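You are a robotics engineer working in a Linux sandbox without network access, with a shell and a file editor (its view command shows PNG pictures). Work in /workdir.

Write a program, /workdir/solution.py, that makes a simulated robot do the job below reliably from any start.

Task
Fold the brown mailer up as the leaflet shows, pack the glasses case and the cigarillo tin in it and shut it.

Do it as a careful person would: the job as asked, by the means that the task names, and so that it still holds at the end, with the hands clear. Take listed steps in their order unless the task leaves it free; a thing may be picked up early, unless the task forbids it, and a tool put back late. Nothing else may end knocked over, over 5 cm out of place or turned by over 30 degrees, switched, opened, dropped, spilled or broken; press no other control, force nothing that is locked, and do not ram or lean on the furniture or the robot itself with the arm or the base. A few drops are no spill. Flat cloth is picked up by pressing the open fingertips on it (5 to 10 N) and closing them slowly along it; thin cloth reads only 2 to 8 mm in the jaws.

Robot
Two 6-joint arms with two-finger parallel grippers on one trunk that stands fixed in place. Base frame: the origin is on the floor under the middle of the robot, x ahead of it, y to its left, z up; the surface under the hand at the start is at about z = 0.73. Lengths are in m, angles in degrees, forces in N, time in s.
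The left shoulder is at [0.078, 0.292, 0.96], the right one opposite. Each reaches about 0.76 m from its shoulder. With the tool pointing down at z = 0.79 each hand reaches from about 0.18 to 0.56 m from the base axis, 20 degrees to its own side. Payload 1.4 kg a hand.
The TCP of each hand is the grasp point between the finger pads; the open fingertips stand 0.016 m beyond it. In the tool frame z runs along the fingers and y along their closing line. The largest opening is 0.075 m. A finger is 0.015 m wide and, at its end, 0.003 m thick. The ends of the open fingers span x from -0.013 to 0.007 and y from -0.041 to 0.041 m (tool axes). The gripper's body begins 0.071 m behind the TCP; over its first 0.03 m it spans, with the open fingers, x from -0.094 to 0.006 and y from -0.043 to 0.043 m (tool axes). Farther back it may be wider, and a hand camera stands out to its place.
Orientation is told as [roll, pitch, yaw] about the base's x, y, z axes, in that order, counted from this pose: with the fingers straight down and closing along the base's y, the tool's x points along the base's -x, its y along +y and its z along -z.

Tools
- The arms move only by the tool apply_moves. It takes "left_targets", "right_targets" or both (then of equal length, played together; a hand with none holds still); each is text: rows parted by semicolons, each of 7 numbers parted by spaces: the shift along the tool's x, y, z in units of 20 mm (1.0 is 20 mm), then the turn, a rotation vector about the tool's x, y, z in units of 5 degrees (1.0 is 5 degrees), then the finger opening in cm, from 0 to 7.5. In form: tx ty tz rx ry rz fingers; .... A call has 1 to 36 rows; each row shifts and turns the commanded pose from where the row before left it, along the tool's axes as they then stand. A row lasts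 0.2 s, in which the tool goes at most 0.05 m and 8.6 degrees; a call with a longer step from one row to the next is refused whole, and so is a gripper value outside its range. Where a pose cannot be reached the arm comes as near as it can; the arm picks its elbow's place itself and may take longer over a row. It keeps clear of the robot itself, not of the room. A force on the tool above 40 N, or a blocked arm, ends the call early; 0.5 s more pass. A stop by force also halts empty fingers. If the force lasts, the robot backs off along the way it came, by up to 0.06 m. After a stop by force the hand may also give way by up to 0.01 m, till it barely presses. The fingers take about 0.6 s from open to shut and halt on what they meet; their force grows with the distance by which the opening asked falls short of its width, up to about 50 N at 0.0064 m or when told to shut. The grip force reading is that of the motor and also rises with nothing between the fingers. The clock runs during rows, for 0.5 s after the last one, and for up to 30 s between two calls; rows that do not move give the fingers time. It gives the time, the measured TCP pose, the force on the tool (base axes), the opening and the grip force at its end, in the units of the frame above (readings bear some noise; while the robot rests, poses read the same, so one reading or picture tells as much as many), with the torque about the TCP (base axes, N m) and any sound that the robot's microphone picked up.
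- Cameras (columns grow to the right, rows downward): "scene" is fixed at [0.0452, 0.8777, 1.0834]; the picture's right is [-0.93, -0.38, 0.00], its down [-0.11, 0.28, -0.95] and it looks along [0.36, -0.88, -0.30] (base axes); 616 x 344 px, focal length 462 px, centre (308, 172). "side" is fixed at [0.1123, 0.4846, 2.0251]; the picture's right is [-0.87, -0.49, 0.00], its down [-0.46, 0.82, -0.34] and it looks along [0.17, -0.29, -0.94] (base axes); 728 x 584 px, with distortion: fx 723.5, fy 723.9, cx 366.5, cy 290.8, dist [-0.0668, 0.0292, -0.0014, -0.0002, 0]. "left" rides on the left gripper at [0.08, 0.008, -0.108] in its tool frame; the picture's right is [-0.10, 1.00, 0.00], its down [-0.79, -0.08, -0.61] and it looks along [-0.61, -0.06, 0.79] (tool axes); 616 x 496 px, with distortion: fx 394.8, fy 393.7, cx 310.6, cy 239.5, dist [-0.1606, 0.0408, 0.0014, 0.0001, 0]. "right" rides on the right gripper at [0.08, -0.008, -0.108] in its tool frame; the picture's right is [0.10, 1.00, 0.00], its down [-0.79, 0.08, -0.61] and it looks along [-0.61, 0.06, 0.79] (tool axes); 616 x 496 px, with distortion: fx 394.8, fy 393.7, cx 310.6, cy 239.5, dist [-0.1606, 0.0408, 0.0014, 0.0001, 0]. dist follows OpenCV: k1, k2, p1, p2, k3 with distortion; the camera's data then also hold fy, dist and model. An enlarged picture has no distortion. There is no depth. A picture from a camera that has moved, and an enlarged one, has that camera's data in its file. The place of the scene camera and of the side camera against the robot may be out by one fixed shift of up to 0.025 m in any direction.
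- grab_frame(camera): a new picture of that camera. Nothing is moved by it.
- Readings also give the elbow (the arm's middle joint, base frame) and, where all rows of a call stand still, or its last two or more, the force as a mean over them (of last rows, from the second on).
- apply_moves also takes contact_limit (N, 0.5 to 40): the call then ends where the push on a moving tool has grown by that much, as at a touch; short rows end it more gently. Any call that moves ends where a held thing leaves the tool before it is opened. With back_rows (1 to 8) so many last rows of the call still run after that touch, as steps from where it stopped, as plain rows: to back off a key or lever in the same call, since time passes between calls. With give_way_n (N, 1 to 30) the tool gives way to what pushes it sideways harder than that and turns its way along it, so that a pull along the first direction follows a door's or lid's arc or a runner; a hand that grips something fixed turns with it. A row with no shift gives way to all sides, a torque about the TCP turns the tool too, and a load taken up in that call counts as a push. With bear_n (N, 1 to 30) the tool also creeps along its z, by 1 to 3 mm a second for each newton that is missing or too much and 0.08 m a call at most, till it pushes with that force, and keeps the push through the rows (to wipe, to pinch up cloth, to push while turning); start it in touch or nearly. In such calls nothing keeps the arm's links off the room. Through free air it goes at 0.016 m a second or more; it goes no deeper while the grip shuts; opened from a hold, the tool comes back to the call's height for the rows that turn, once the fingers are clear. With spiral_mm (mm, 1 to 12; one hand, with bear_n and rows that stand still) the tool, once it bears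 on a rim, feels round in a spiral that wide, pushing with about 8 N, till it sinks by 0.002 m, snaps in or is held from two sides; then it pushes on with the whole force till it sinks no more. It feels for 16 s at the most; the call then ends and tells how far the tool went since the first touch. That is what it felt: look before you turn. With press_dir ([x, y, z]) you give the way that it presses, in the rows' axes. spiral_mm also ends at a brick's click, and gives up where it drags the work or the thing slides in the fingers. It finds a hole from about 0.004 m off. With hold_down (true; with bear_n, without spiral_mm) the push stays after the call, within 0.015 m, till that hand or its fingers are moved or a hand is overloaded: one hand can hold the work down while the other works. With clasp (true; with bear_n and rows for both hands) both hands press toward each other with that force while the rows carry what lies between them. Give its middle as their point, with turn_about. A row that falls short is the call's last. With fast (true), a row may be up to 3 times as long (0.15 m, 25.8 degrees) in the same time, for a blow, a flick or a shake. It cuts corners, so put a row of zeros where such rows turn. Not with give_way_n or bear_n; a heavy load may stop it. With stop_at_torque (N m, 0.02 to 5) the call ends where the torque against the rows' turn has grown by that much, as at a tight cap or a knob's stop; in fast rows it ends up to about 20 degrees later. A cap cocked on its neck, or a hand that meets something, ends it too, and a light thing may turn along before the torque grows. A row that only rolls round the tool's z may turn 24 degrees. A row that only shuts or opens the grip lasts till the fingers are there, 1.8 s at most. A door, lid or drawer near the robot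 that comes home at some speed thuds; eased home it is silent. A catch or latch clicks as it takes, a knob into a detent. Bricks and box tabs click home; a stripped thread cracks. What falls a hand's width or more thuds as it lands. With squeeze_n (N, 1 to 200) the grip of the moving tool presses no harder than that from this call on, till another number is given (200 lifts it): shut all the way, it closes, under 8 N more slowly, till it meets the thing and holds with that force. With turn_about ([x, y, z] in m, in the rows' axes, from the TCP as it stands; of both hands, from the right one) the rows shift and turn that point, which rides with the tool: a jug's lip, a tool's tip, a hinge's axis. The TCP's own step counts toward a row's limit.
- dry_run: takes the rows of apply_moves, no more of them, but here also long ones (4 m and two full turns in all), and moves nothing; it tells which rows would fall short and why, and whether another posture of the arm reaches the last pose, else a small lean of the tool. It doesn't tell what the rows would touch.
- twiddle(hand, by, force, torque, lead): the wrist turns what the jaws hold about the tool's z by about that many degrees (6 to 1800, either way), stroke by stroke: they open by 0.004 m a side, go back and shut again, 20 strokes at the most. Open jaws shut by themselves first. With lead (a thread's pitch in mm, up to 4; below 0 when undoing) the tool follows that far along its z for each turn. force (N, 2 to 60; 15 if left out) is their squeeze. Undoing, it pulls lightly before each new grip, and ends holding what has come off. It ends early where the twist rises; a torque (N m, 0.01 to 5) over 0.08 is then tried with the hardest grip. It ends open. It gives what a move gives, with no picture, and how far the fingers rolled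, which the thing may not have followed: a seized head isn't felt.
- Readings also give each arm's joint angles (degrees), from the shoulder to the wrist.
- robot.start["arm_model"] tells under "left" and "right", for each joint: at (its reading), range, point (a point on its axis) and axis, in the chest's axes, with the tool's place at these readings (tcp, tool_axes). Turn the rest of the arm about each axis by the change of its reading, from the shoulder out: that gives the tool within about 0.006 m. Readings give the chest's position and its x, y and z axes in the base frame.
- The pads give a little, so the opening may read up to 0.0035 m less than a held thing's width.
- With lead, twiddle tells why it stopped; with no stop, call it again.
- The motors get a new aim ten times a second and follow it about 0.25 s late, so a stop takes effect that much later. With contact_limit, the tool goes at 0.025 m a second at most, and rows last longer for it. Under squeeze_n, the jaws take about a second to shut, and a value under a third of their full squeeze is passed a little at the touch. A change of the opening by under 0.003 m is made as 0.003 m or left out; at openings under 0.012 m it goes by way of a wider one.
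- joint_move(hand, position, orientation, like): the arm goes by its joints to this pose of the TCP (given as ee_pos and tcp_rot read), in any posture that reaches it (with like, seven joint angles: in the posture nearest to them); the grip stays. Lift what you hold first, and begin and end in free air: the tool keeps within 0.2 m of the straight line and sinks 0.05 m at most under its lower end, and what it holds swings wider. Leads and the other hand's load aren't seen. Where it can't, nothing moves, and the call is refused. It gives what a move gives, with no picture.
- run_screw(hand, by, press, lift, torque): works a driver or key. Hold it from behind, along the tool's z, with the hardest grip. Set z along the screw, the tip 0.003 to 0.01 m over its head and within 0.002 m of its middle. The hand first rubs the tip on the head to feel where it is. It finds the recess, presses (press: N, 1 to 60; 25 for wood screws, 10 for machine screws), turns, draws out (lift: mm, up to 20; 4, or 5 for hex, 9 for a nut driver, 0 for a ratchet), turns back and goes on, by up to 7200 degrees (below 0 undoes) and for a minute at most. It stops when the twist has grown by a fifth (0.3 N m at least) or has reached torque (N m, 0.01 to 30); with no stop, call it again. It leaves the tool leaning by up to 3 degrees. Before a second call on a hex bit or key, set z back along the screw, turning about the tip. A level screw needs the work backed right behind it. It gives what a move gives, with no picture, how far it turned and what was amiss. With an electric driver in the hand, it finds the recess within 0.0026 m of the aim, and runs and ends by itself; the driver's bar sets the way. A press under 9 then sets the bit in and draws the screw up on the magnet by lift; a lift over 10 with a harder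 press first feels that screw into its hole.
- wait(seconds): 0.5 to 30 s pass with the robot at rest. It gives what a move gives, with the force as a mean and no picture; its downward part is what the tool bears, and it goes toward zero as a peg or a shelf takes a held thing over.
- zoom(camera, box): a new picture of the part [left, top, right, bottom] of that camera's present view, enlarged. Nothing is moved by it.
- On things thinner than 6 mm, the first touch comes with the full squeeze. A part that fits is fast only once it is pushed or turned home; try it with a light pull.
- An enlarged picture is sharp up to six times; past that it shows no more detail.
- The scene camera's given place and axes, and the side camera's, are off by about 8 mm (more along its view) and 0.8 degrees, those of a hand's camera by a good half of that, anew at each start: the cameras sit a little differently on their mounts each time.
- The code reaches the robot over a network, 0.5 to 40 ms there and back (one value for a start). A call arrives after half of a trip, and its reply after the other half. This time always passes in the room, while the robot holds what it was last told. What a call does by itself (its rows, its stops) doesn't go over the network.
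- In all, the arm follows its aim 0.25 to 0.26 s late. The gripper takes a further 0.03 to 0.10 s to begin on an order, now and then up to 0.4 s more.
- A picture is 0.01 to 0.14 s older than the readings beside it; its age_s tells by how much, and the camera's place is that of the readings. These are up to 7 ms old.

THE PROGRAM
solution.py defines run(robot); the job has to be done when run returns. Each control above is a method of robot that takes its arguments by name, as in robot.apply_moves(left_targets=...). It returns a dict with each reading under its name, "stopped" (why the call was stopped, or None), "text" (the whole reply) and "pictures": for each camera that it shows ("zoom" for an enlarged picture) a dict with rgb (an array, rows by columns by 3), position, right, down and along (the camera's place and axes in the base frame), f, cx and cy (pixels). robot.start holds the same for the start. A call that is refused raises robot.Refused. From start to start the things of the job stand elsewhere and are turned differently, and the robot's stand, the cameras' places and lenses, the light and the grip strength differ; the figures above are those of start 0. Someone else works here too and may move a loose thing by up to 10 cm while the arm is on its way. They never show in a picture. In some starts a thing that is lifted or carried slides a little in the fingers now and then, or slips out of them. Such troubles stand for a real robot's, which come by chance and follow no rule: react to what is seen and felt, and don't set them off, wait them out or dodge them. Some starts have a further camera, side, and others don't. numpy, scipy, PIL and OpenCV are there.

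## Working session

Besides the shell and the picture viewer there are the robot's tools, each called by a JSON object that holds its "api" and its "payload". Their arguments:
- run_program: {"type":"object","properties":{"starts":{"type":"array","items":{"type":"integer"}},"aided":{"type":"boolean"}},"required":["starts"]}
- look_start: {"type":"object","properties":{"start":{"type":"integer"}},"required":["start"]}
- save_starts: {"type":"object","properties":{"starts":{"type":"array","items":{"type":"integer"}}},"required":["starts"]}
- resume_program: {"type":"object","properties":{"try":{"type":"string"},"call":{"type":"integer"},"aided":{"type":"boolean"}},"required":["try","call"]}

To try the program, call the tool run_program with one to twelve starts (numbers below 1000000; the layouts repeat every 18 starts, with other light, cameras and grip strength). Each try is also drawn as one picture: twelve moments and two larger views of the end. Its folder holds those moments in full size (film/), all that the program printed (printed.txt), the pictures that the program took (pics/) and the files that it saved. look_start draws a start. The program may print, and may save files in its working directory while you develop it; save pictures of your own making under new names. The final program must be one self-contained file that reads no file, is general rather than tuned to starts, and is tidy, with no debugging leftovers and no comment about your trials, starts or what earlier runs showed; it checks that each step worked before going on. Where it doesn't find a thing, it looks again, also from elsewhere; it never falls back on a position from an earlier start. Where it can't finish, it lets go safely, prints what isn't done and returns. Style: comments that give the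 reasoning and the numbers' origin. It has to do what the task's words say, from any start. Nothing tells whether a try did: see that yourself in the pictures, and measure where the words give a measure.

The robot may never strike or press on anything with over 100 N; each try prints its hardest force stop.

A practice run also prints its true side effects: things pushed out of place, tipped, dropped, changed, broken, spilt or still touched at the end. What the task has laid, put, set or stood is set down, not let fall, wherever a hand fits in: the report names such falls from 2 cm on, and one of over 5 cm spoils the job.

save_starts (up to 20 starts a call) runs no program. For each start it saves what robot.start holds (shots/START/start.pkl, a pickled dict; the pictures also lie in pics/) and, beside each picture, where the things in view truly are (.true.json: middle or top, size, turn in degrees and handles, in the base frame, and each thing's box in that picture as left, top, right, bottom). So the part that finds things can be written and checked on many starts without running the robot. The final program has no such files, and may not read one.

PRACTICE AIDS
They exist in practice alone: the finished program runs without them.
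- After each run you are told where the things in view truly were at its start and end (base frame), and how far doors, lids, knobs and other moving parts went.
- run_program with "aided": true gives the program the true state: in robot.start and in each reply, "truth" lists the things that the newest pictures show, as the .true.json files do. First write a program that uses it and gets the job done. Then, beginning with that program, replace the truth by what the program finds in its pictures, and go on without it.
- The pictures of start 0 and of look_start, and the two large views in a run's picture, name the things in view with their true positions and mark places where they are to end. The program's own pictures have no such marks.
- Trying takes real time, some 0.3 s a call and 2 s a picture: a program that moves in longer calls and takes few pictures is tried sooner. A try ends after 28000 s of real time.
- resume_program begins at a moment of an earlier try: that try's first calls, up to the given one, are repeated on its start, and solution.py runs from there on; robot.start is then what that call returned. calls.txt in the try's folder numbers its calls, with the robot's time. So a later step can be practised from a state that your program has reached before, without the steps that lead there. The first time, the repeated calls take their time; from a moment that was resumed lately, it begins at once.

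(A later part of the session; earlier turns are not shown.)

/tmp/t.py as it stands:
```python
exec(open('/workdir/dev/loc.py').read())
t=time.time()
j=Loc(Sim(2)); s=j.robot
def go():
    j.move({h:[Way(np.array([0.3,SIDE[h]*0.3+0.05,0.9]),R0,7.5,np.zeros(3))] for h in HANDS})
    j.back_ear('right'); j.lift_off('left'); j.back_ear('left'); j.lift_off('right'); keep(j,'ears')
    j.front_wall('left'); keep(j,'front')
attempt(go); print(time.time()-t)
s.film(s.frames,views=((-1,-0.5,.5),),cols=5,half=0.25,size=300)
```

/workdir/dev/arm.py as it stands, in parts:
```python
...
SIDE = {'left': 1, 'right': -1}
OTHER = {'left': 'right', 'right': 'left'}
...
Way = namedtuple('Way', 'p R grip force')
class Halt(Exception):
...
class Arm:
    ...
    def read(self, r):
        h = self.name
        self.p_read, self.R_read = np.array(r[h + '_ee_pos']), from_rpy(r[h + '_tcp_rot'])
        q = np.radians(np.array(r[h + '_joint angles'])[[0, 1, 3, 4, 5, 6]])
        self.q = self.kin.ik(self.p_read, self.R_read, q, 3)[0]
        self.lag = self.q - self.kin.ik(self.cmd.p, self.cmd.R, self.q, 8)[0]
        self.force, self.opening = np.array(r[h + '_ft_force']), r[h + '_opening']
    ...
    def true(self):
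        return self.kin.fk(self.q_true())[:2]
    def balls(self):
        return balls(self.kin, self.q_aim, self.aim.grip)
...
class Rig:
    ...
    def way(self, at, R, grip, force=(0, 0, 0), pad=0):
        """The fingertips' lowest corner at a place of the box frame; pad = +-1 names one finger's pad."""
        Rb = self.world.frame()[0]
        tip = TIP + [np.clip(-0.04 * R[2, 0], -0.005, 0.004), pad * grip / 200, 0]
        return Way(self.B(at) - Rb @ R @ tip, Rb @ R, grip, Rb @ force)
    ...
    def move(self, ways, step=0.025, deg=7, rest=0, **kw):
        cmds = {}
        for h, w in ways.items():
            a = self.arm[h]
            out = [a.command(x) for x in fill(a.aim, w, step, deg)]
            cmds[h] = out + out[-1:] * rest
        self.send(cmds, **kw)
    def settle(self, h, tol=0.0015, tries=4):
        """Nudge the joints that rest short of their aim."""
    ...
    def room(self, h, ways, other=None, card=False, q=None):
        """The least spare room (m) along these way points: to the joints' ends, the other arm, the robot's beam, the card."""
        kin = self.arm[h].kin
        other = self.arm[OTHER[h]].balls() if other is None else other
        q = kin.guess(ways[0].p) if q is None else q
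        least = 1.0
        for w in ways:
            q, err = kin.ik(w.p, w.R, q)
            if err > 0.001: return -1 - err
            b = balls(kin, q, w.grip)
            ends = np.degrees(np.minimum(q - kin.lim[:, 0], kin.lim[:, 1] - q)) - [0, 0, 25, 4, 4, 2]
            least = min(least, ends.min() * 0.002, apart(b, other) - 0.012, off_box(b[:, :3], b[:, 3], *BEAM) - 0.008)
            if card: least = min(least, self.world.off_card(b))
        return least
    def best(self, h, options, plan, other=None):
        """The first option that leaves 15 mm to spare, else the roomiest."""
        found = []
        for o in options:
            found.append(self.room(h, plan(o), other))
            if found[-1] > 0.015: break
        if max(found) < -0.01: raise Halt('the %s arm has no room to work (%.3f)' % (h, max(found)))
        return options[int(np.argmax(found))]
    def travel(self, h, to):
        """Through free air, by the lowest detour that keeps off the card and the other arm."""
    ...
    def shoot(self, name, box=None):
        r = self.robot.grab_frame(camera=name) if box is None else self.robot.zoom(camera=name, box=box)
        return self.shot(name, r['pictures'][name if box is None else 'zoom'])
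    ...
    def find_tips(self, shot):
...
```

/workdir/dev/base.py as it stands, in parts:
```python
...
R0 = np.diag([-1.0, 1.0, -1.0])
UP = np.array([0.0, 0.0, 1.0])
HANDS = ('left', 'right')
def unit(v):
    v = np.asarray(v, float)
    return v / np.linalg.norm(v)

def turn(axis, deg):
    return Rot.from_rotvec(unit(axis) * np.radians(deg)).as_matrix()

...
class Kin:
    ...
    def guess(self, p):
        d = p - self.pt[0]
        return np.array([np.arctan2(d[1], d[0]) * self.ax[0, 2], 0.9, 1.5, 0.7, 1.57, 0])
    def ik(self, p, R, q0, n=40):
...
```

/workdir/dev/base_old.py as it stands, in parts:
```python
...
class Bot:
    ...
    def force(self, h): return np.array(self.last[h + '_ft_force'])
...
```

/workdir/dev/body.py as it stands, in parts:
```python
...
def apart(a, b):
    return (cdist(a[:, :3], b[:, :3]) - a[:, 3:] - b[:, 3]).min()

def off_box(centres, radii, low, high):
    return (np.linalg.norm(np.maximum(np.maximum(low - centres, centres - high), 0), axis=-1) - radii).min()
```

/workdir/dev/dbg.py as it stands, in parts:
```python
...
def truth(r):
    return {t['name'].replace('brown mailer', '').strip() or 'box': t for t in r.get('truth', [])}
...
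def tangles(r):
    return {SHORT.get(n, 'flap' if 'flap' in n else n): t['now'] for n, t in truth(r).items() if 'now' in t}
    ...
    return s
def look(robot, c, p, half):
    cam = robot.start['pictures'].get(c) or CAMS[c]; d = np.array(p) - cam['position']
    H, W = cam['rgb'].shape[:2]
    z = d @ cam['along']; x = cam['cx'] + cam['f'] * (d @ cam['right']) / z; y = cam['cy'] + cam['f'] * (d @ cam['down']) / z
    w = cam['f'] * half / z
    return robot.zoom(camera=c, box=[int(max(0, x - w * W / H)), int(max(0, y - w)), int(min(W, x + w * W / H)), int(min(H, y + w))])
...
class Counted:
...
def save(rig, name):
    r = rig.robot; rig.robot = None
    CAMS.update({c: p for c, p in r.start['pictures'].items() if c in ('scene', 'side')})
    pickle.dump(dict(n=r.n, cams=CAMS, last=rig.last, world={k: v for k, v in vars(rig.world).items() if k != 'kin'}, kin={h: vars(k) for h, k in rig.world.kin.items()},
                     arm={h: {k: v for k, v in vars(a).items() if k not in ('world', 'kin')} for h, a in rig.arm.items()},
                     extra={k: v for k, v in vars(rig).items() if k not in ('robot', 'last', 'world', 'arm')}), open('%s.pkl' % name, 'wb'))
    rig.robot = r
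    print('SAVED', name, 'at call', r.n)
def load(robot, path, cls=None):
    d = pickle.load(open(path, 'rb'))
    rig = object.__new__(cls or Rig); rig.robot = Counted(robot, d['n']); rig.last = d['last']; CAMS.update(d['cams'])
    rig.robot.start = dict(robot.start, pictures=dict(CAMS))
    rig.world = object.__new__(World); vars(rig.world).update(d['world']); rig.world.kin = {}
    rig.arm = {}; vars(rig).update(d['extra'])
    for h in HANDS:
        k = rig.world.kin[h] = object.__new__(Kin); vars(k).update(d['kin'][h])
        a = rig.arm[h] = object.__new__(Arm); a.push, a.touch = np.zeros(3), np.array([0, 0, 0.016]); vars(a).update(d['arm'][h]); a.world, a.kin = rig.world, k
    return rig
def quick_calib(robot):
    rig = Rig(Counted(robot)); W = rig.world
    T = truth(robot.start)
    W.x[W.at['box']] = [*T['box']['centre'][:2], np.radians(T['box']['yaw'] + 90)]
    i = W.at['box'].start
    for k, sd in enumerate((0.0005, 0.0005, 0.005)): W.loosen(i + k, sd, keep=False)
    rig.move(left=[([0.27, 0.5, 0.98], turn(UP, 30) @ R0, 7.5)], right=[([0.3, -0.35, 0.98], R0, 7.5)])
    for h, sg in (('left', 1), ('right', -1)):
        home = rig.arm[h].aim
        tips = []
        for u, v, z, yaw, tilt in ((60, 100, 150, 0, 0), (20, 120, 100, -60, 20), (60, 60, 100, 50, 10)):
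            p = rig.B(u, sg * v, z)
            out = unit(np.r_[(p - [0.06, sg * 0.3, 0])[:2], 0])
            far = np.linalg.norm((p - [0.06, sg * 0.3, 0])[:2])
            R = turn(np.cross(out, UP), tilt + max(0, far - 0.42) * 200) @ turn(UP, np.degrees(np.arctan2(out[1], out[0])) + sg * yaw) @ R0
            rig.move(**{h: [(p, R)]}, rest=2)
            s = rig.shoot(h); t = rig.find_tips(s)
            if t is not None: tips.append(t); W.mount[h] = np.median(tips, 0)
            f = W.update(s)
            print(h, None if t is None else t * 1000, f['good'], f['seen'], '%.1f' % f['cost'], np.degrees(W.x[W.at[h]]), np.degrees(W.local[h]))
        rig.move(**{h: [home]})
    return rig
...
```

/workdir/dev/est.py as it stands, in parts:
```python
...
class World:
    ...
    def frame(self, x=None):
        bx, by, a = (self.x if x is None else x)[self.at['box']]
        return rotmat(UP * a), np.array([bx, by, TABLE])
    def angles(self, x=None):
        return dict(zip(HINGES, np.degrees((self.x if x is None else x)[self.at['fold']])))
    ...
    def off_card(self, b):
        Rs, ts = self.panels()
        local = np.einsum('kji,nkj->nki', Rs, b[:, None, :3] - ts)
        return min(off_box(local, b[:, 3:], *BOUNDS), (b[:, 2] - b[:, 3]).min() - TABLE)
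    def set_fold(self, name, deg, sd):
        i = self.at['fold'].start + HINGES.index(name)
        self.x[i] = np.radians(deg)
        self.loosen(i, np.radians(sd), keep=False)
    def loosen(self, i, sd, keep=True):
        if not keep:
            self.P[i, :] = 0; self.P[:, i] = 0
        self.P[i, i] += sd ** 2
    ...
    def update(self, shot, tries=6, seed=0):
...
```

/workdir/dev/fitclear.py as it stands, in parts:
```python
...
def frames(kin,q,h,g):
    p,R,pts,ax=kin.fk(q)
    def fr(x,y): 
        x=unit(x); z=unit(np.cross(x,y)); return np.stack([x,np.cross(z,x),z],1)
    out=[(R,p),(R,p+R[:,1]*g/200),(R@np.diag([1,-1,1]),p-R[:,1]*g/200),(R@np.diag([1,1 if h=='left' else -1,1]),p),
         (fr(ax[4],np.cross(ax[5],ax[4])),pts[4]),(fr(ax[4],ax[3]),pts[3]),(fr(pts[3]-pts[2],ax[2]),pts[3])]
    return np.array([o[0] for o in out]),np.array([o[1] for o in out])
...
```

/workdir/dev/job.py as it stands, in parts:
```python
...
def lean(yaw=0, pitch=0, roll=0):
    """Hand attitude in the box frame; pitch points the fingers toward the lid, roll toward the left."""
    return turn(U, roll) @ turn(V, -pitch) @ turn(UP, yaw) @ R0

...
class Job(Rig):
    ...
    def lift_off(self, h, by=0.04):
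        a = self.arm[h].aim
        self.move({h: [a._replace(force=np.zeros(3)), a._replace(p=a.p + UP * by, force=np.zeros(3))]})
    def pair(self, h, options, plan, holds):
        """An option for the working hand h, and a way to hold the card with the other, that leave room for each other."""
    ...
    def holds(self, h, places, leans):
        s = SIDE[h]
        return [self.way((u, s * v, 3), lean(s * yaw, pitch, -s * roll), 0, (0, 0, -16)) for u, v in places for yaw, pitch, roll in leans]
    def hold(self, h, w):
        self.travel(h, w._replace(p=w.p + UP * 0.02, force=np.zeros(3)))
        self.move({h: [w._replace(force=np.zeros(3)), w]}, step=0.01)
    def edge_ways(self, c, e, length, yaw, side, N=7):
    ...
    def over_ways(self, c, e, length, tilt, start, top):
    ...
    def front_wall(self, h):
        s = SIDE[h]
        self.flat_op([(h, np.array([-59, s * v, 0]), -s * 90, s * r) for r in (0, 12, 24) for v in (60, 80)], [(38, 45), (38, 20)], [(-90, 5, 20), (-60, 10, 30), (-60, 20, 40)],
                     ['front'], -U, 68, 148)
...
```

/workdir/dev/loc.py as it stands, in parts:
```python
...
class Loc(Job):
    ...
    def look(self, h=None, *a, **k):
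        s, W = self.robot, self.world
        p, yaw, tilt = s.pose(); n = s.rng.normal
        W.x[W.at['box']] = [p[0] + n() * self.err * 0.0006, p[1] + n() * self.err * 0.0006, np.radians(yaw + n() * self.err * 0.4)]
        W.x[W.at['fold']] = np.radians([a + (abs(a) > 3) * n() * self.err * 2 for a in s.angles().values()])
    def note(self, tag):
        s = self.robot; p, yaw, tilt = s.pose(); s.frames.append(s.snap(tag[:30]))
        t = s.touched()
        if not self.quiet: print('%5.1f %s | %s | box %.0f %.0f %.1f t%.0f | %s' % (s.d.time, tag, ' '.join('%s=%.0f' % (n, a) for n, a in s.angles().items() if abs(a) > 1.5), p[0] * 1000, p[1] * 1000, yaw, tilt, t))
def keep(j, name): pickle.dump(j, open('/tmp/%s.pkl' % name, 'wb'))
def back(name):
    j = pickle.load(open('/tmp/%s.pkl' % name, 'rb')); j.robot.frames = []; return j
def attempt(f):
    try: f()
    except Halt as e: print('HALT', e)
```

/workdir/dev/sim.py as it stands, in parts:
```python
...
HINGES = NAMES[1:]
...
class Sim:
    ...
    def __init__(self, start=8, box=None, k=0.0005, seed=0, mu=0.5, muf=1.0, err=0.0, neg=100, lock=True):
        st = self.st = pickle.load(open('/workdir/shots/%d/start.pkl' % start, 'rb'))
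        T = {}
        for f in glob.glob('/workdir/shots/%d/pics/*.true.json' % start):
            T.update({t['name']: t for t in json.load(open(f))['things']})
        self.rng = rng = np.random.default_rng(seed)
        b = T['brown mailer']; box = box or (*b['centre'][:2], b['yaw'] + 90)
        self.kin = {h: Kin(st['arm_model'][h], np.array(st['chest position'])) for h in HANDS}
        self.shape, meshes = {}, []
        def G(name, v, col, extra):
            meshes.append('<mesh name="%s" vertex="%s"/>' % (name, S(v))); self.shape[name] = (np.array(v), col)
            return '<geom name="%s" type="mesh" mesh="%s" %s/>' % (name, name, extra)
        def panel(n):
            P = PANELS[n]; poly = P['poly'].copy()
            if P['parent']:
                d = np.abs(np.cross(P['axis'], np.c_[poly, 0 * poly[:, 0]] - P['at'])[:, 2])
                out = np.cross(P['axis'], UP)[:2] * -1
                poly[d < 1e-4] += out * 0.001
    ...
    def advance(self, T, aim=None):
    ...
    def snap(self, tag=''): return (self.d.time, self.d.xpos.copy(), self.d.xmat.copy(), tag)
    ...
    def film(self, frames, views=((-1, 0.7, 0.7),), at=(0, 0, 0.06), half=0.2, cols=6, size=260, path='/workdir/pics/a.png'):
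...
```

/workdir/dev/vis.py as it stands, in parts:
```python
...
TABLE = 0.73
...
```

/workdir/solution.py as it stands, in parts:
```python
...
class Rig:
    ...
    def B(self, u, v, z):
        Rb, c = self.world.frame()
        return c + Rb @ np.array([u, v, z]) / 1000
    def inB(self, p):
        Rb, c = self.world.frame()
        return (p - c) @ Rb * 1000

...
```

```bash
cd /workdir; python3 - <<'E'
import re
s=open('dev/sim.py').read()
s=s.replace("""        self.rng = rng = np.random.default_rng(seed)
""","""        self.rng = rng = np.random.default_rng(seed)
        if 'grey parts board' not in T:
            G_ = [T[n] for n in ('glasses case', 'cigarillo tin') if n in T]
            T['grey parts board'] = dict(centre=[*np.mean([g['centre'][:2] for g in G_], 0), 0.734], size=[0.16, 0.17, 0.008], yaw=G_[0]['yaw'])
""")
open('dev/sim.py','w').write(s)
E
python3 - <<'E'
import json,glob
for s in range(18):
    T={}
    for f in glob.glob('/workdir/shots/%d/pics/*.true.json'%s):
        T.update({t['name']:t for t in json.load(open(f))['things']})
    print(s,[(n,[round(x,3) for x in T[n]['centre']],T[n]['yaw']) if n in T else None for n in ('grey parts board','glasses case','cigarillo tin')])
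E
python3 /tmp/t.py
```

```text
0 [('grey parts board', [0.317, -0.191, 0.734], -9.0), ('glasses case', [0.31, -0.233, 0.748], -9.0), ('cigarillo tin', [0.324, -0.147, 0.747], -9.0)]
1 [('grey parts board', [0.306, -0.101, 0.734], 66.0), ('glasses case', [0.345, -0.119, 0.748], 66.0), ('cigarillo tin', [0.265, -0.083, 0.747], 66.0)]
2 [None, ('glasses case', [0.405, -0.208, 0.748], -117.0), ('cigarillo tin', [0.483, -0.248, 0.747], -117.0)]
3 [('grey parts board', [0.496, -0.247, 0.734], 166.0), ('glasses case', [0.507, -0.205, 0.748], 166.0), ('cigarillo tin', [0.485, -0.29, 0.747], 166.0)]
4 [None, ('glasses case', [0.486, -0.202, 0.748], 176.0), ('cigarillo tin', [0.479, -0.29, 0.747], 176.0)]
5 [None, ('glasses case', [0.565, -0.232, 0.748], 145.0), ('cigarillo tin', [0.514, -0.304, 0.747], 145.0)]
6 [None, ('glasses case', [0.458, -0.284, 0.748], 150.0), ('cigarillo tin', [0.413, -0.36, 0.747], 150.0)]
7 [None, ('glasses case', [0.42, -0.219, 0.748], -93.0), ('cigarillo tin', [0.508, -0.224, 0.747], -93.0)]
8 [('grey parts board', [0.496, -0.321, 0.734], 76.0), ('glasses case', [0.537, -0.331, 0.748], 76.0), ('cigarillo tin', [0.452, -0.31, 0.747], 76.0)]
9 [None, ('glasses case', [0.397, -0.123, 0.748], -107.0), ('cigarillo tin', [0.481, -0.149, 0.747], -107.0)]
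10 [None, ('glasses case', [0.433, -0.188, 0.748], -106.0), ('cigarillo tin', [0.518, -0.212, 0.747], -106.0)]
11 [('grey parts board', [0.424, -0.38, 0.734], -29.0), ('glasses case', [0.404, -0.417, 0.748], -29.0), ('cigarillo tin', [0.446, -0.34, 0.747], -29.0)]
12 [None, ('glasses case', [0.588, -0.322, 0.748], 140.0), ('cigarillo tin', [0.532, -0.39, 0.747], 140.0)]
13 [('grey parts board', [0.434, -0.225, 0.734], 45.0), ('glasses case', [0.464, -0.255, 0.748], 45.0), ('cigarillo tin', [0.402, -0.193, 0.747], 45.0)]
14 [None, ('glasses case', [0.541, -0.22, 0.748], 153.0), ('cigarillo tin', [0.501, -0.298, 0.747], 153.0)]
15 [None, ('glasses case', [0.514, -0.192, 0.748], 47.0), ('cigarillo tin', [0.449, -0.133, 0.747], 47.0)]
16 [('grey parts board', [0.545, -0.197, 0.734], 116.0), ('glasses case', [0.584, -0.177, 0.748], 116.0), ('cigarillo tin', [0.505, -0.216, 0.747], 116.0)]
17 [None, ('glasses case', [0.438, -0.151, 0.748], -149.0), ('cigarillo tin', [0.483, -0.226, 0.747], -149.0)]
  2.6 ['bearR'] ('right', array([ 88, -95,   0]), 0, 0) hold [ 1. 61. 18.] |  | box 346 140 -16.0 t0 | board/case:0.8 board/tin:0.5
 18.0 lifted | bearR=62 | box 346 140 -15.9 t0 | board/case:0.8 board/tin:0.5 base/Lfp0:27.1 Rfm0/table:9.0 bearR/Rfm0:16.6
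 19.5 let go | bearR=34 | box 346 140 -15.9 t0 | base/Lfp0:17.4 bearR/Rfm0:4.1 board/case:0.8 board/tin:0.5
 29.8 over | bearR=145 | box 346 140 -15.9 t0 | base/Lfp0:26.6 board/case:0.8 board/tin:0.5 bearR/Rfp0:1.5
 32.1 rest | bearR=86 | box 346 140 -15.9 t0 | base/Lfp0:17.1 bearR/Rfp0:0.8 board/case:0.8 board/tin:0.5
 34.2 ['bearL'] ('left', array([88, 95,  0]), 0, 0) hold [  1. -61.  18.] | bearR=86 | box 346 140 -15.9 t0 | base/Lfp0:16.8 board/case:0.8 board/tin:0.5
 49.2 lifted | bearL=60 bearR=86 | box 346 140 -15.9 t0 | board/case:0.8 board/tin:0.5 base/Rfm0:25.1 Lfp0/table:7.0 bearL/Lfp0:6.8
 50.7 let go | bearL=34 bearR=86 | box 346 140 -15.9 t0 | base/Rfm0:20.1 bearL/Lfp0:3.5 board/case:0.8 board/tin:0.5
 61.4 over | bearL=147 bearR=86 | box 346 140 -16.0 t0 | base/Rfm0:25.2 board/case:0.8 board/tin:0.5 bearL/Lfm0:1.0
 63.7 rest | bearL=87 bearR=86 | box 347 140 -15.9 t0 | base/Rfm0:22.2 bearL/Lfm0:1.5 board/case:0.8 board/tin:0.5
HALT no room for both arms
13.371476650238037
```

View /workdir/start0/pics/000_side.png

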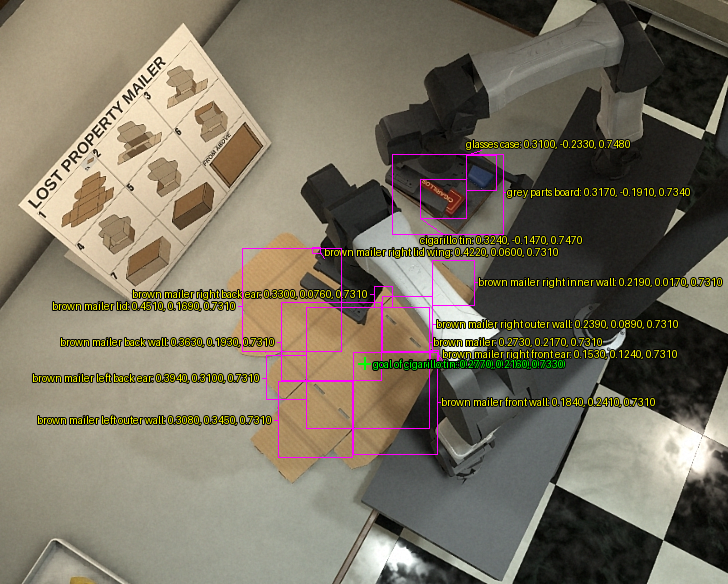

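```bash
cd /workdir; python3 - <<'E'
s=open('dev/job.py').read()
s=s.replace("[(38, 45), (38, 20)], [(-90, 5, 20), (-60, 10, 30), (-60, 20, 40)]","[(20, 130), (20, 155)], [(-90, 5, 15), (-60, 10, 25), (-60, 20, 35), (0, 25, 30)]")
s+='''    def front_ear(self, h):
        s = SIDE[h]
        def plan(o, top=148):
            R, out = lean(s * 90, 0, -s * o), []
            for deg in [-15] + list(range(0, top + 1, 8)) + [top]:
                u, v = -60 + 42 * np.sin(np.radians(deg)), 95 + 42 * np.cos(np.radians(deg))
                gap = max(0, u + 64)
                out.append(self.way((min(u - gap / 2, -64 + gap / 2), s * (v + 6), 16), R, gap / 10))
            return out
        o, w = self.pair(h, [0, 10, 20, 30], lambda o: plan(o)[::6] + plan(o)[-1:], self.holds(OTHER[h], [(20, 130), (20, 155)], [(-90, 5, 15), (-60, 10, 25), (-60, 20, 35), (0, 25, 30)]))
        self.note('fear %s hold %s' % (o, self.inB(w.p).round()))
        self.hold(OTHER[h], w)
        ways = plan(o)
        self.travel(h, ways[0]._replace(p=ways[0].p + UP * 0.07))
        self.move({h: ways[:1]})
        self.move({h: ways[1:12]}, step=0.008); self.note('half')
        self.move({h: ways[12:]}, step=0.008, rest=12); self.note('over')
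        self.move({h: ways[:11:-2] + [ways[11]._replace(p=ways[11].p + UP * 0.07)]}, step=0.015)
        self.look(h); self.note('rest')
'''
open('dev/job.py','w').write(s)
E
cat > /tmp/t.py <<'E'
exec(open('/workdir/dev/loc.py').read())
t=time.time()
j=back('ears'); s=j.robot
def go():
    j.front_wall('left'); keep(j,'front')
    j.front_ear('left'); j.lift_off('right'); j.front_ear('right'); keep(j,'fears')
attempt(go); print(time.time()-t)
s.film(s.frames,views=((-1,-0.5,.5),),cols=5,half=0.2,size=300)
E
python3 /tmp/t.py | sed 's/board.case:[0-9.]* //;s/board.tin:[0-9.]*//'
```

```text
HALT no room for both arms
0.11214160919189453Traceback (most recent call last):
  File "/tmp/t.py", line 8, in <module>
    s.film(s.frames,views=((-1,-0.5,.5),),cols=5,half=0.2,size=300)
    ~~~~~~^^^^^^^^^^^^^^^^^^^^^^^^^^^^^^^^^^^^^^^^^^^^^^^^^^^^^^^^^
  File "/workdir/dev/sim.py", line 198, in film
    cv2.imwrite(path, np.vstack(rows))
                      ~~~~~~~~~^^^^^^
    return _nx.concatenate(arrs, 0, dtype=dtype, casting=casting)
           ~~~~~~~~~~~~~~~^^^^^^^^^^^^^^^^^^^^^^^^^^^^^^^^^^^^^^^
ValueError: need at least one array to concatenate
```

View /workdir/pics/a.png

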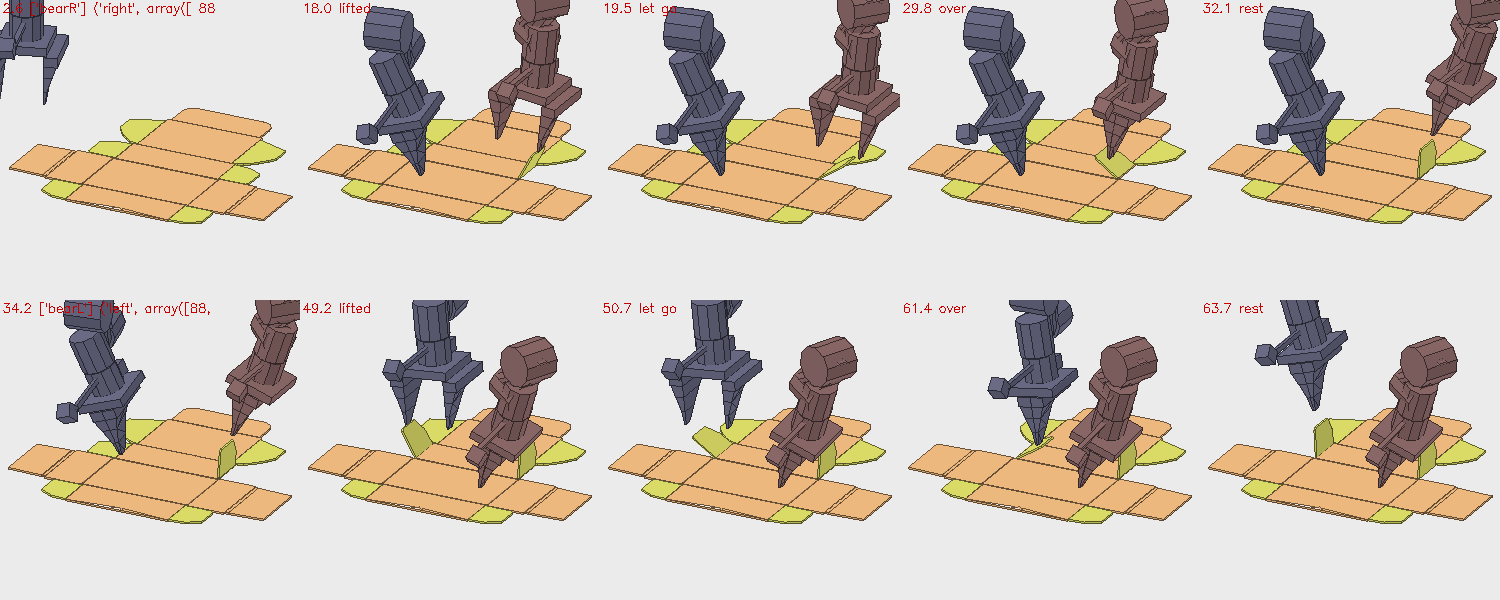

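```bash
cd /workdir; cat >> dev/loc.py <<'E'
def why(j, h, ways, other=None):
    kin = j.arm[h].kin; q = kin.guess(ways[0].p)
    for w in ways:
        q, err = kin.ik(w.p, w.R, q); b = balls(kin, q, w.grip)
        print('  ', h, j.inB(w.p), 'err %.3f' % err, np.degrees(q).round(), 'beam %.3f' % off_box(b[:, :3], b[:, 3], *BEAM), 'card %.3f' % j.world.off_card(b), '' if other is None else 'other %.3f' % apart(b, other))
E
sed -i "s/        t = s.touched()/        for k in [k for k in s.touch if k[0] == 'board' and k[1] in ('case', 'tin')]: del s.touch[k]\n        t = s.touched()/" dev/loc.py
cat > /tmp/t.py <<'E'
exec(open('/workdir/dev/loc.py').read())
j=back('ears'); s=j.robot
print(np.degrees(j.arm['left'].kin.lim).T)
for h,yaw in (('left',-90),('left',90),('right',90),('right',-90)):
    c=np.array([-59,SIDE[h]*60,0]); e=-U
    near, lift, off, tilt = j.edge_ways(c, e, 68, yaw,0)
    ways = j.over_ways(c, e, 68, tilt, 30, 148)
    why(j,h,[lift[0], lift[-1], ways[1], ways[len(ways) // 2], ways[-1]])
why(j,'right',j.holds('right',[(20, 130)], [(-90, 5, 15), (-60, 10, 25), (-60, 20, 35), (0, 25, 30)]))
E
python3 /tmp/t.py
```

```text
[[-148.  -88.    2.  -88.    2. -118.]
 [ 173.  118.  175.   88.  178.  118.]]
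   left [-96.4  60.   19.8] err 0.000 [ 32.  16. 151.   7.  92. -74.] beam 0.033 card -0.001 
   left [-57.4  60.   79.7] err 0.000 [ 29.   9. 138.  27.  91. -77.] beam 0.071 card 0.056 
   left [-141.8   60.    21.5] err 0.020 [ 45.   9. 175. -28. 102. -64.] beam -0.015 card 0.007 
   left [-70.2  60.   67.5] err 0.000 [ 32.   3. 150.  12.  94. -75.] beam 0.064 card 0.048 
   left [-22.3  60.   49.8] err 0.000 [ 28.  18. 136.  16.  92. -78.] beam 0.115 card 0.030 
   left [-96.4  60.   19.8] err 0.000 [  8.  15. 152.   7.  89.  82.] beam 0.058 card -0.001 
   left [-57.4  60.   79.7] err 0.000 [  9.   8. 139.  27.  89.  83.] beam 0.095 card 0.056 
   left [-141.8   60.    21.5] err 0.048 [  1.   7. 175. -31.  84.  76.] beam 0.014 card 0.017 
   left [-70.2  60.   67.5] err 0.000 [  8.   2. 152.  12.  88.  82.] beam 0.072 card 0.048 
   left [-22.3  60.   49.8] err 0.000 [ 10.  17. 137.  15.  89.  84.] beam 0.125 card 0.030 
   right [-96.4 -60.   19.8] err 0.000 [69. 62. 64. 54. 96. -5.] beam 0.025 card -0.001 
   right [-57.4 -60.   79.7] err 0.000 [65. 58. 57. 64. 96. -9.] beam 0.062 card 0.056 
   right [-141.8  -60.    21.5] err 0.000 [ 81.  65.  61.  57. 115.   7.] beam -0.031 card 0.005 
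   right [-70.2 -60.   67.5] err 0.000 [ 69.  58.  62.  59. 104.  -5.] beam 0.040 card 0.048 
   right [-22.3 -60.   49.8] err 0.000 [ 62.  61.  58.  58. 100. -12.] beam 0.092 card 0.030 
   right [-96.4 -60.   19.8] err 0.194 [ 66.  42. 103.  34.  96. 118.] beam -0.026 card -0.002 
   right [-57.4 -60.   79.7] err 0.175 [ 61.  36.  98.  45.  96. 118.] beam 0.019 card 0.054 
   right [-141.8  -60.    21.5] err 0.244 [ 80.  42. 104.  36. 115. 118.] beam -0.031 card -0.003 
   right [-70.2 -60.   67.5] err 0.192 [ 66.  36. 102.  41. 104. 118.] beam -0.022 card 0.042 
   right [-22.3 -60.   49.8] err 0.164 [ 58.  40.  98.  39. 100. 118.] beam 0.043 card 0.026 
   right [  18.6 -130.3   19.4] err 0.000 [ 51.  41. 104.  19.  89. -22.] beam 0.114 card -0.000 
   right [  19.2 -133.7   19.1] err 0.000 [ 47.  36. 117.   0.  88.   6.] beam 0.062 card 0.000 
   right [  16.4 -136.2   17.9] err 0.000 [ 50.  33. 132. -24.  95.  10.] beam 0.041 card 0.000 
   right [  16.9 -138.1   17. ] err 0.000 [ 47.  33. 136. -26. 100.  67.] beam 0.018 card -0.001 
```

```bash
cd /workdir; cat > dev/job.py <<'E'

CREASE = {'left': 'L', 'right': 'R'}
NOBODY = np.array([[0, 0, 9.0, 0]])

def lean(yaw=0, pitch=0, roll=0):
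    """Hand attitude in the box frame; pitch points the fingers toward the lid, roll toward the left."""
    return turn(U, roll) @ turn(V, -pitch) @ turn(UP, yaw) @ R0

def rise(e, deg):
    """Along a panel that lay in direction e and has risen by deg, and the way in which it folds on."""
    t = np.radians(deg)
    return e * np.cos(t) + UP * np.sin(t), UP * np.cos(t) - e * np.sin(t)

def slack(w, up=0.0):
    return w._replace(p=w.p + UP * up, force=np.zeros(3))

class Job(Rig):
    def angle(self, *names):
        return sum(self.world.angles()[n] for n in names)
    def lift_off(self, h, by=0.04):
        a = self.arm[h].aim
        self.move({h: [slack(a), slack(a, by)]})
    def holds(self, h, places):
        s = SIDE[h]
        leans = [(-60, 10, 20), (-90, 5, 15), (0, 15, 20), (-60, 20, 35), (0, 30, 35), (-30, 35, 20)]
        return [self.way((u, s * v, 3), lean(s * yaw, pitch, -s * roll), 0, (0, 0, -16)) for u, v in places for yaw, pitch, roll in leans]
    def hold(self, h, w):
        self.travel(h, slack(w, 0.02))
        self.move({h: [slack(w), w]}, step=0.01)
    def pair(self, h, options, plan, places):
        """Has the other hand hold the card down, and gives an option for hand h that leaves both of them room."""
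        g = OTHER[h]
        if self.arm[g].aim.force.any():
            try: return self.best(h, options, plan, least=0.003)
            except Halt: self.lift_off(g)
        kin = self.arm[g].kin
        holds = [(w, balls(kin, kin.ik(w.p, w.R, kin.guess(w.p))[0], 0)) for w in self.holds(g, places) if self.room(g, [w], NOBODY) > 0.005]
        holds = [(w, b) for w, b in holds if self.world.off_card(b[b[:, 2] > TABLE + 0.03]) > 0.002]
        found = []
        for o in options:
            spare = self.room(h, plan(o), NOBODY)
            if spare < -0.005: continue
            swept = self.swept(h, plan(o))
            found += [(min(spare, apart(swept, b) - 0.012, 0.03), o, w) for w, b in holds]
            if found and max(f[0] for f in found) > 0.015: break
        if not found or max(f[0] for f in found) < -0.005: raise Halt('no room for both arms')
        spare, o, w = max(found, key=lambda f: f[0])
        self.note('pair %.3f %s hold %s' % (spare, o, self.inB(w.p).round()))
        self.hold(g, w)
        return o
    def edge_lift(self, c, e, length, R, N=7):
        pad = np.sign(R[:, 1] @ e)
        at = lambda r, z, f=(0, 0, 0): self.way(c + e * r + UP * z, R, 7.5, f, pad)
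        near = [at(length + 6, 30), at(length + 5, 9)]
        lift = [at(length + 5, 0, -1.5 * UP), at(length, 0, -N * e - 2 * UP)]
        for deg in range(0, 61, 10):
            r, t = rise(e, deg)
            lift.append(self.way(c + UP + r * length, R, 7.5, t - r * N * (1 - deg / 150), pad))
        off = [at(length * 0.57 + 8, length * 0.86), at(length + 10, length * 0.7)]
        return near, lift, off
    def overfold(self, c, e, length, R, start, top, drop=15):
        pad = np.sign(R[:, 1] @ e)
        down = R[:, 2] / -R[2, 2]
        out = []
        for deg in np.linspace(start, top, 24):
            r, t = rise(e, deg)
            tip = r * length + down * min(drop, length * r[2] - 3) if deg < 84 else r * (length - drop) - down * np.clip(deg - 84, 0, 60) / 60
            out.append(self.way(c + UP * 1.5 + tip - t * 1.5, R, 7.5, t - r * np.interp(deg, (45, 75), (3, 0)), pad))
        return [slack(out[0])._replace(p=out[0].p + self.world.frame()[0] @ e * 0.01)] + out
    def crease_flat(self, h, names, options, e, length, top, places):
        """options: (place on the hinge, yaw, lean along the hinge)"""
        attitude = lambda o: turn(np.cross(UP, e), 6) @ turn(e, o[2]) @ turn(UP, o[1]) @ R0
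        def plan(o):
            ways = self.overfold(o[0], e, length, attitude(o), 20, top)
            return [self.edge_lift(o[0], e, length, attitude(o))[0][1], ways[8], ways[16], ways[-1]]
        o = self.pair(h, options, plan, places)
        c, R = o[0], attitude(o)
        near = self.edge_lift(c, e, length, R)[0]
        self.travel(h, near[0])
        self.move({h: near[1:]}, step=0.012)
        self.look(h)
        near, lift, off = self.edge_lift(c, e, length, R)
        self.move({h: near[1:]})
        self.settle(h)
        self.move({h: lift}, step=0.004, rest=4); self.note('lifted')
        self.move({h: off}, step=0.01)
        self.look(h); self.note('let go')
        if self.angle(*names) < 15: raise Halt('the %s did not come up' % names[-1])
        ways = self.overfold(c, e, length, R, self.angle(*names), top)
        self.move({h: ways[:1]}, step=0.015)
        self.move({h: ways[1:]}, step=0.007, rest=12); self.note('over')
        back = [slack(w) for w in self.overfold(c, e, length, R, 0.6 * top - 12, top)[:0:-4]]
        self.move({h: back + [slack(back[-1], 0.04)]}, step=0.015)
        self.look(h); self.note('rest')
    def back_ear(self, h):
        s = SIDE[h]
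        self.crease_flat(h, ['bear' + CREASE[h]], [(np.array([88, s * 95, 0]), 0, -s * p) for p in (0, 10, 20, 30)], s * V, 54.3, 150, [(0, 130), (0, 155)])
    def front_wall(self, h):
        s = SIDE[h]
        self.crease_flat(h, ['front'], [(np.array([-59, s * v, 0]), s * y, s * r) for r in (0, 12, 24) for v in (40,) for y in (90, -90)], -U, 68, 148, [(0, 130), (0, 155)])
    def hook(self, h):
        s = SIDE[h]
        self.crease_flat(h, ['top' + CREASE[h], 'inner' + CREASE[h]], [(np.array([-8, s * 172, 0]), 0, -s * p) for p in (0, 10, 20, 30)], s * V, 66.3, 175, [(0, 70), (0, 130)])
    def front_ear(self, h):
        s = SIDE[h]
        def plan(o, top=148):
            R, out = lean(s * 90, 0, -s * o), []
            for deg in [-15] + list(range(0, top + 1, 8)) + [top]:
                u, v = -60 + 42 * np.sin(np.radians(deg)), 95 + 42 * np.cos(np.radians(deg))
                gap = max(0, u + 64)
                out.append(self.way((min(u - gap / 2, -64 + gap / 2), s * (v + 6), 16), R, gap / 10))
            return out
        o = self.pair(h, [0, 10, 20, 30], lambda o: plan(o)[::6] + plan(o)[-1:], [(0, 130), (0, 155)])
        ways = plan(o)
        self.travel(h, slack(ways[0], 0.07))
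        self.move({h: ways[:1]})
        self.move({h: ways[1:12]}, step=0.008); self.note('half')
        self.move({h: ways[12:]}, step=0.008, rest=12); self.note('over')
        self.move({h: ways[:11:-2] + [slack(ways[11], 0.07)]}, step=0.015)
        self.look(h); self.note('rest')
E
python3 - <<'E'
s=open('/workdir/dev/arm.py').read()
s=s.replace("""            ends = np.degrees(np.minimum(q - kin.lim[:, 0], kin.lim[:, 1] - q)) - [0, 0, 25, 4, 4, 2]
""","""            ends = np.minimum(np.degrees(q - kin.lim[:, 0]) - [0, 0, 25, 4, 4, 2], np.degrees(kin.lim[:, 1] - q) - [0, 0, 8, 4, 4, 2])
""")
s=s.replace("""    def best(self, h, options, plan, other=None):""","""    def swept(self, h, ways):
        kin, out = self.arm[h].kin, []
        q = kin.guess(ways[0].p)
        for w in ways:
            q = kin.ik(w.p, w.R, q)[0]
            out.append(balls(kin, q, w.grip))
        return np.vstack(out)
    def best(self, h, options, plan, other=None, least=-0.01):""")
s=s.replace("if max(found) < -0.01: raise","if max(found) < least: raise")
open('/workdir/dev/arm.py','w').write(s)
E
cat > /tmp/t.py <<'E'
exec(open('/workdir/dev/loc.py').read())
t=time.time()
j=Loc(Sim(2)); s=j.robot
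def go():
    j.move({h:[Way(np.array([0.3,SIDE[h]*0.3+0.05,0.9]),R0,7.5,np.zeros(3))] for h in HANDS})
    j.front_wall('left'); j.front_ear('left'); j.back_ear('left'); j.hook('left'); keep(j,'left')
    j.lift_off('right'); j.front_ear('right'); j.back_ear('right'); j.hook('right'); keep(j,'creased')
attempt(go); print(time.time()-t)
s.film([f for f in s.frames if f[3] in ('over','half')]+[s.snap()],views=((-1,-0.5,.5),),cols=5,half=0.25,size=300)
E
python3 /tmp/t.py
```

```text
  2.6 pair 0.029 (array([-59,  40,   0]), 90, 0) hold [  -4. -161.   18.] |  | box 346 140 -16.0 t0 | 
 19.3 lifted | front=18 | box 362 135 -21.3 t0 | outerR/Rfm0:31.5 outerR/Rfp0:6.6 front/Lfp0:5.8
 21.0 let go | front=18 | box 362 135 -21.3 t0 | outerR/Rfp0:1.5 outerR/Rfm0:15.5
 30.7 over | front=143 fearL=-31 fearR=-31 | box 362 134 -21.5 t0 | outerR/Rfp0:6.5 outerR/Rfm0:20.3 front/Lfp0:8.2 fearL/outerL:0.8 fearR/outerR:0.7
 33.0 rest | front=84 fearL=-7 fearR=-7 | box 362 134 -21.5 t0 | front/Lfp0:3.0 outerR/Rfp0:5.2 outerR/Rfm0:19.1
 38.1 half | front=50 fearL=-6 fearR=-6 | box 363 134 -21.7 t0 | outerR/Rfp0:13.6 outerR/Rfm0:21.2 fearL/Lfp0:4.7 fearL/Lfm0:24.1
 42.8 over | front=50 fearL=-5 fearR=-5 | box 363 134 -21.7 t0 | fearL/Lfp0:0.1 outerR/Rfp0:6.6 outerR/Rfm0:20.0 front/Lfp0:0.4
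 45.3 rest | front=51 fearL=-6 fearR=-6 | box 363 134 -21.6 t0 | front/Lfp0:2.7 outerR/Rfp0:2.6 outerR/Rfm0:16.0
 57.0 lifted | front=51 fearL=-6 bearL=65 fearR=-6 | box 363 134 -21.8 t0 | outerR/Rfp0:7.4 outerR/Rfm0:20.9 Lfp0/table:8.5 bearL/Lfp0:9.9
 58.5 let go | front=51 fearL=-6 bearL=36 fearR=-6 | box 363 134 -21.8 t0 | bearL/Lfp0:4.1 outerR/Rfp0:2.5 outerR/Rfm0:15.9
 67.8 over | front=51 fearL=-6 bearL=152 fearR=-6 | box 363 134 -21.8 t0 | outerR/Rfp0:7.5 outerR/Rfm0:20.9 bearL/Lfp0:4.4 bearL/Lfp1:0.5 fearR/outerR:0.8
 70.1 rest | front=51 fearL=-6 bearL=90 fearR=-6 | box 363 134 -21.8 t0 | bearL/Lfp0:0.8 outerR/Rfp0:2.9 outerR/Rfm0:16.2
 80.2 lifted | front=51 fearL=-6 bearL=90 outerL=67 topL=-24 innerL=-57 fearR=-6 | box 363 134 -21.7 t0 | outerR/Rfp0:2.6 outerR/Rfm0:16.0 Lfp0/table:18.0 innerL/Lfp0:10.3 Lfm0/outerL:1.8
 81.9 let go | front=51 fearL=-6 bearL=90 outerL=33 topL=-3 innerL=-32 fearR=-6 | box 363 134 -21.7 t0 | innerL/Lfp0:0.9 outerR/Rfp0:2.1 outerR/Rfm0:15.5
HALT the innerL did not come up
23.546353816986084
```

```bash
cd /workdir; cp dev/dbg.py dev/dbg_old.py; python3 - <<'E'
s=open('/workdir/dev/dbg.py').read()
s=s[:s.index('def quick_calib')]
s=s.replace("a.push, a.touch = np.zeros(3), np.array([0, 0, 0.016]); vars(a).update(d['arm'][h]);","vars(a).update(d['arm'][h]); a.aim, a.cmd = Way(*a.aim), Way(*a.cmd);")
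s=s.replace("{k: v for k, v in vars(a).items() if k not in ('world', 'kin')}","{k: tuple(v) if k in ('aim', 'cmd') else v for k, v in vars(a).items() if k not in ('world', 'kin')}")
s=s.replace("cls or Rig","cls or Aided").replace("def look(robot, c, p, half)","def zoom(robot, c, p, half)")
s+='''class Aided(Job):
    pics = False
    def __init__(self, robot):
        Job.__init__(self, Counted(robot)); self.true_box()
    def true_box(self):
        T = truth(self.last); W = self.world
        if 'box' in T:
            W.x[W.at['box']] = [*T['box']['centre'][:2], np.radians(T['box']['yaw'] + 90)]
            for k, sd in enumerate((0.0005, 0.0005, 0.005)): W.loosen(W.at['box'].start + k, sd, keep=False)
        for n, v in tangles(self.last).items():
            if n in HINGES: W.set_fold(n, v, 0.3)
    def look(self, h, tips=False):
        self.true_box(); W = self.world
        s = self.shoot(h); t = self.find_tips(s) if tips else None
        if t is not None: self.tips[h].append(t); W.mount[h] = np.median(self.tips[h], 0)
        f = W.update(s, tries=6 if tips else 1)
        print('  look', h, None if t is None else t * 1000, f['good'], f['seen'], '%.1f' % f['cost'], np.degrees(W.x[W.at[h]]), np.degrees(W.local[h]))
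    def note(self, tag):
        print('%5.1f #%d %s | %s | %s' % (self.last['time_s'], self.robot.n, tag, angles(self.last), ' '.join('%s F%s' % (self.inB(a.true()[0] + a.true()[1] @ TIP).round(), a.force.round()) for a in self.arm.values())))
        if self.pics and not tag.startswith('pair'): zoom(self.robot, 'scene', self.B(20, 0, 50), 0.16)
    def calib(self):
        self.tips = {h: [] for h in HANDS}
        z = np.zeros(3)
        self.move({'left': [Way(np.array([0.27, 0.5, 0.98]), turn(UP, 30) @ R0, 7.5, z)], 'right': [Way(np.array([0.3, -0.35, 0.98]), R0, 7.5, z)]}, step=0.04, deg=8)
        for h, sg in SIDE.items():
            home = self.arm[h].aim
            for u, v, zz, yaw, tilt in ((60, 100, 150, 0, 0), (20, 120, 100, -60, 20), (60, 60, 100, 50, 10)):
                p = self.B(u, sg * v, zz)
                out = unit(np.r_[(p - [0.06, sg * 0.3, 0])[:2], 0])
                far = np.linalg.norm((p - [0.06, sg * 0.3, 0])[:2])
                R = turn(np.cross(out, UP), tilt + max(0, far - 0.42) * 200) @ turn(UP, np.degrees(np.arctan2(out[1], out[0])) + sg * yaw) @ R0
                self.move({h: [Way(p, R, 7.5, z)]}, rest=2, step=0.04, deg=8)
                self.look(h, True)
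            self.move({h: [home]}, step=0.04, deg=8)
'''
open('/workdir/dev/dbg.py','w').write(s)
s=open('/workdir/dev/job.py').read()
s=s.replace("R, N=7):","R, N=5):")
s=s.replace("for v in (40,) for y in (90, -90)], -U, 68, 148, [(0, 130), (0, 155)])","for v in (25,) for y in (90, -90)], -U, 68, 148, [(30, 85), (30, 105)])")
open('/workdir/dev/job.py','w').write(s)
E
cat > /tmp/t.py <<'E'
exec(open('/workdir/dev/loc.py').read())
t=time.time()
j=Loc(Sim(2)); s=j.robot
def go():
    j.move({h:[Way(np.array([0.3,SIDE[h]*0.3+0.05,0.9]),R0,7.5,np.zeros(3))] for h in HANDS})
    j.front_wall('left'); keep(j,'front'); j.front_ear('left'); 
attempt(go); print(time.time()-t)
s.film(s.frames[1:],views=((-1,-0.5,.5),),cols=5,half=0.25,size=300)
E
python3 /tmp/t.py
```

```text
  2.6 pair 0.028 (array([-59,  25,   0]), 90, 0) hold [  25. -114.   16.] |  | box 346 140 -16.0 t0 | 
 17.9 lifted | front=15 | box 349 140 -17.3 t0 | outerR/Rfm0:35.9 front/Lfp0:5.7
 19.6 let go | front=15 | box 349 140 -17.3 t0 | outerR/Rfm0:24.9
HALT the front did not come up
5.865115165710449
```

```bash
cd /workdir; cat >> dev/loc.py <<'E'
import mujoco
def contacts(j, pat):
    s = j.robot; f = np.zeros(6); out = []
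    for i, c in enumerate(s.d.contact):
        n = s.gname[c.geom1] + '/' + s.gname[c.geom2]
        if pat in n:
            mujoco.mj_contactForce(s.m, s.d, i, f)
            if f[0] > 0.02: out.append('%s at %s n%s N%.1f T%.1f' % (n, j.inB(c.pos), (c.frame[:3] @ j.world.frame()[0] * 10).round(), f[0], np.hypot(f[1], f[2])))
    return '; '.join(out)
def trace(j, fn, t0=0, t1=1e9):
    s = j.robot
    def adv(T, aim=None):
        Sim.advance(s, T, aim)
        if t0 <= s.d.time <= t1: print('   %.1f' % s.d.time, fn())
    s.advance = adv
E
cat > /tmp/t.py <<'E'
exec(open('/workdir/dev/loc.py').read())
t=time.time()
j=Loc(Sim(2)); s=j.robot
trace(j,lambda:'%.0f %s'%(s.angles()['front'],contacts(j,'left_f')),12,17.5)
def go():
    j.move({h:[Way(np.array([0.3,SIDE[h]*0.3+0.05,0.9]),R0,7.5,np.zeros(3))] for h in HANDS})
    j.front_wall('left')
attempt(go); print(time.time()-t)
E
python3 /tmp/t.py
```

```text
  2.6 pair 0.028 (array([-59,  25,   0]), 90, 0) hold [  25. -114.   16.] |  | box 346 140 -16.0 t0 | 
   12.0 0 
   12.2 0 
   12.4 0 
   12.6 0 front/left_fp0 at [-126.8   20.8    0.5] n[-10.   0.   0.] N2.5 T0.0
   12.8 0 front/left_fp0 at [-126.7   20.8    0.4] n[-10.   0.   0.] N4.8 T1.3
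   13.0 0 front/left_fp0 at [-124.6   23.2    0.5] n[-10.   0.   0.] N4.9 T1.7
   13.2 1 front/left_fp0 at [-124.4   23.5    1.6] n[-10.   0.   0.] N4.6 T1.4
   13.4 4 front/left_fp0 at [-124.    23.8    5.1] n[-10.   0.   1.] N4.5 T1.5
   13.6 7 front/left_fp0 at [-123.6   23.9    9. ] n[-10.   0.   1.] N4.4 T1.5
   13.8 10 front/left_fp0 at [-122.9   23.9   12.8] n[-10.   0.   2.] N4.3 T1.5
   14.0 14 front/left_fp0 at [-122.1   24.    16.5] n[-10.   0.   2.] N4.1 T1.6
   14.2 17 front/left_fp0 at [-121.1   24.    20.2] n[-10.   0.   3.] N4.0 T1.6
   14.4 20 front/left_fp0 at [-119.9   24.    23.8] n[-9.  0.  3.] N3.8 T1.5
   14.6 23 front/left_fp0 at [-118.6   24.    27.3] n[-9.  0.  4.] N3.7 T1.3
   14.8 26 front/left_fp0 at [-117.    23.9   30.8] n[-9.  0.  4.] N3.5 T1.0
   15.0 30 front/left_fp0 at [-115.3   23.9   34.1] n[-9.  0.  5.] N3.4 T0.8
   15.2 33 front/left_fp0 at [-113.4   23.9   37.3] n[-8.  0.  5.] N3.3 T0.8
   15.4 36 front/left_fp0 at [-111.3   23.9   40.5] n[-8.  0.  6.] N3.1 T0.8
   15.6 39 front/left_fp0 at [-109.1   23.9   43.5] n[-8.  0.  6.] N1.3 T1.3
   15.8 42 front/left_fp0 at [-106.7   23.9   46.2] n[-7.  0.  7.] N3.0 T0.7
   16.0 43 front/left_fp0 at [-104.2   23.9   49. ] n[-7.  0.  7.] N2.8 T0.7
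   16.2 15 
   16.4 15 
   16.6 15 
   16.8 15 
   17.0 15 
   17.2 15 
   17.4 15 
 17.9 lifted | front=15 | box 349 140 -17.3 t0 | outerR/Rfm0:35.9 front/Lfp0:5.7
 19.6 let go | front=15 | box 349 140 -17.3 t0 | outerR/Rfm0:24.9
HALT the front did not come up
5.646275758743286
```

```bash
cd /workdir; sed -i "s/if self.angle(\*names) < 15:/if self.angle(*names) < 6:/" dev/job.py; cat > /tmp/t.py <<'E'
exec(open('/workdir/dev/loc.py').read())
t=time.time()
j=Loc(Sim(2)); s=j.robot
def go():
    j.move({h:[Way(np.array([0.3,SIDE[h]*0.3+0.05,0.9]),R0,7.5,np.zeros(3))] for h in HANDS})
    j.front_wall('left'); keep(j,'front'); j.front_ear('left'); 
attempt(go); print(time.time()-t)
s.film(s.frames[1:],views=((-1,-0.5,.5),),cols=4,half=0.2,size=340)
E
python3 /tmp/t.py
```

```text
  2.6 pair 0.028 (array([-59,  25,   0]), 90, 0) hold [  25. -114.   16.] |  | box 346 140 -16.0 t0 | 
 17.9 lifted | front=15 | box 349 140 -17.3 t0 | outerR/Rfm0:35.9 front/Lfp0:5.7
 19.6 let go | front=15 | box 349 140 -17.3 t0 | outerR/Rfm0:24.9
 29.3 over | front=143 fearL=-32 fearR=-32 | box 350 140 -17.8 t0 | outerR/Rfm0:48.5 front/Lfp0:4.8 fearL/outerL:0.8 fearR/outerR:0.9
 31.6 rest | front=84 fearL=-7 fearR=-7 | box 350 140 -17.8 t0 | front/Lfp0:3.0 outerR/Rfm0:24.7
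 36.9 half | front=49 fearL=-5 fearR=-5 | box 350 139 -17.8 t0 | outerR/Rfm0:28.5 fearL/Lfp0:11.3 fearL/Lfm0:17.4
 41.6 over | front=49 fearL=-5 fearR=-5 | box 350 139 -17.7 t0 | outerR/Rfm0:22.6 front/Lfp0:0.2
 44.1 rest | front=49 fearL=-5 fearR=-5 | box 350 139 -17.7 t0 | outerR/Rfm0:22.5 front/Lfp0:0.5
11.370198488235474
```

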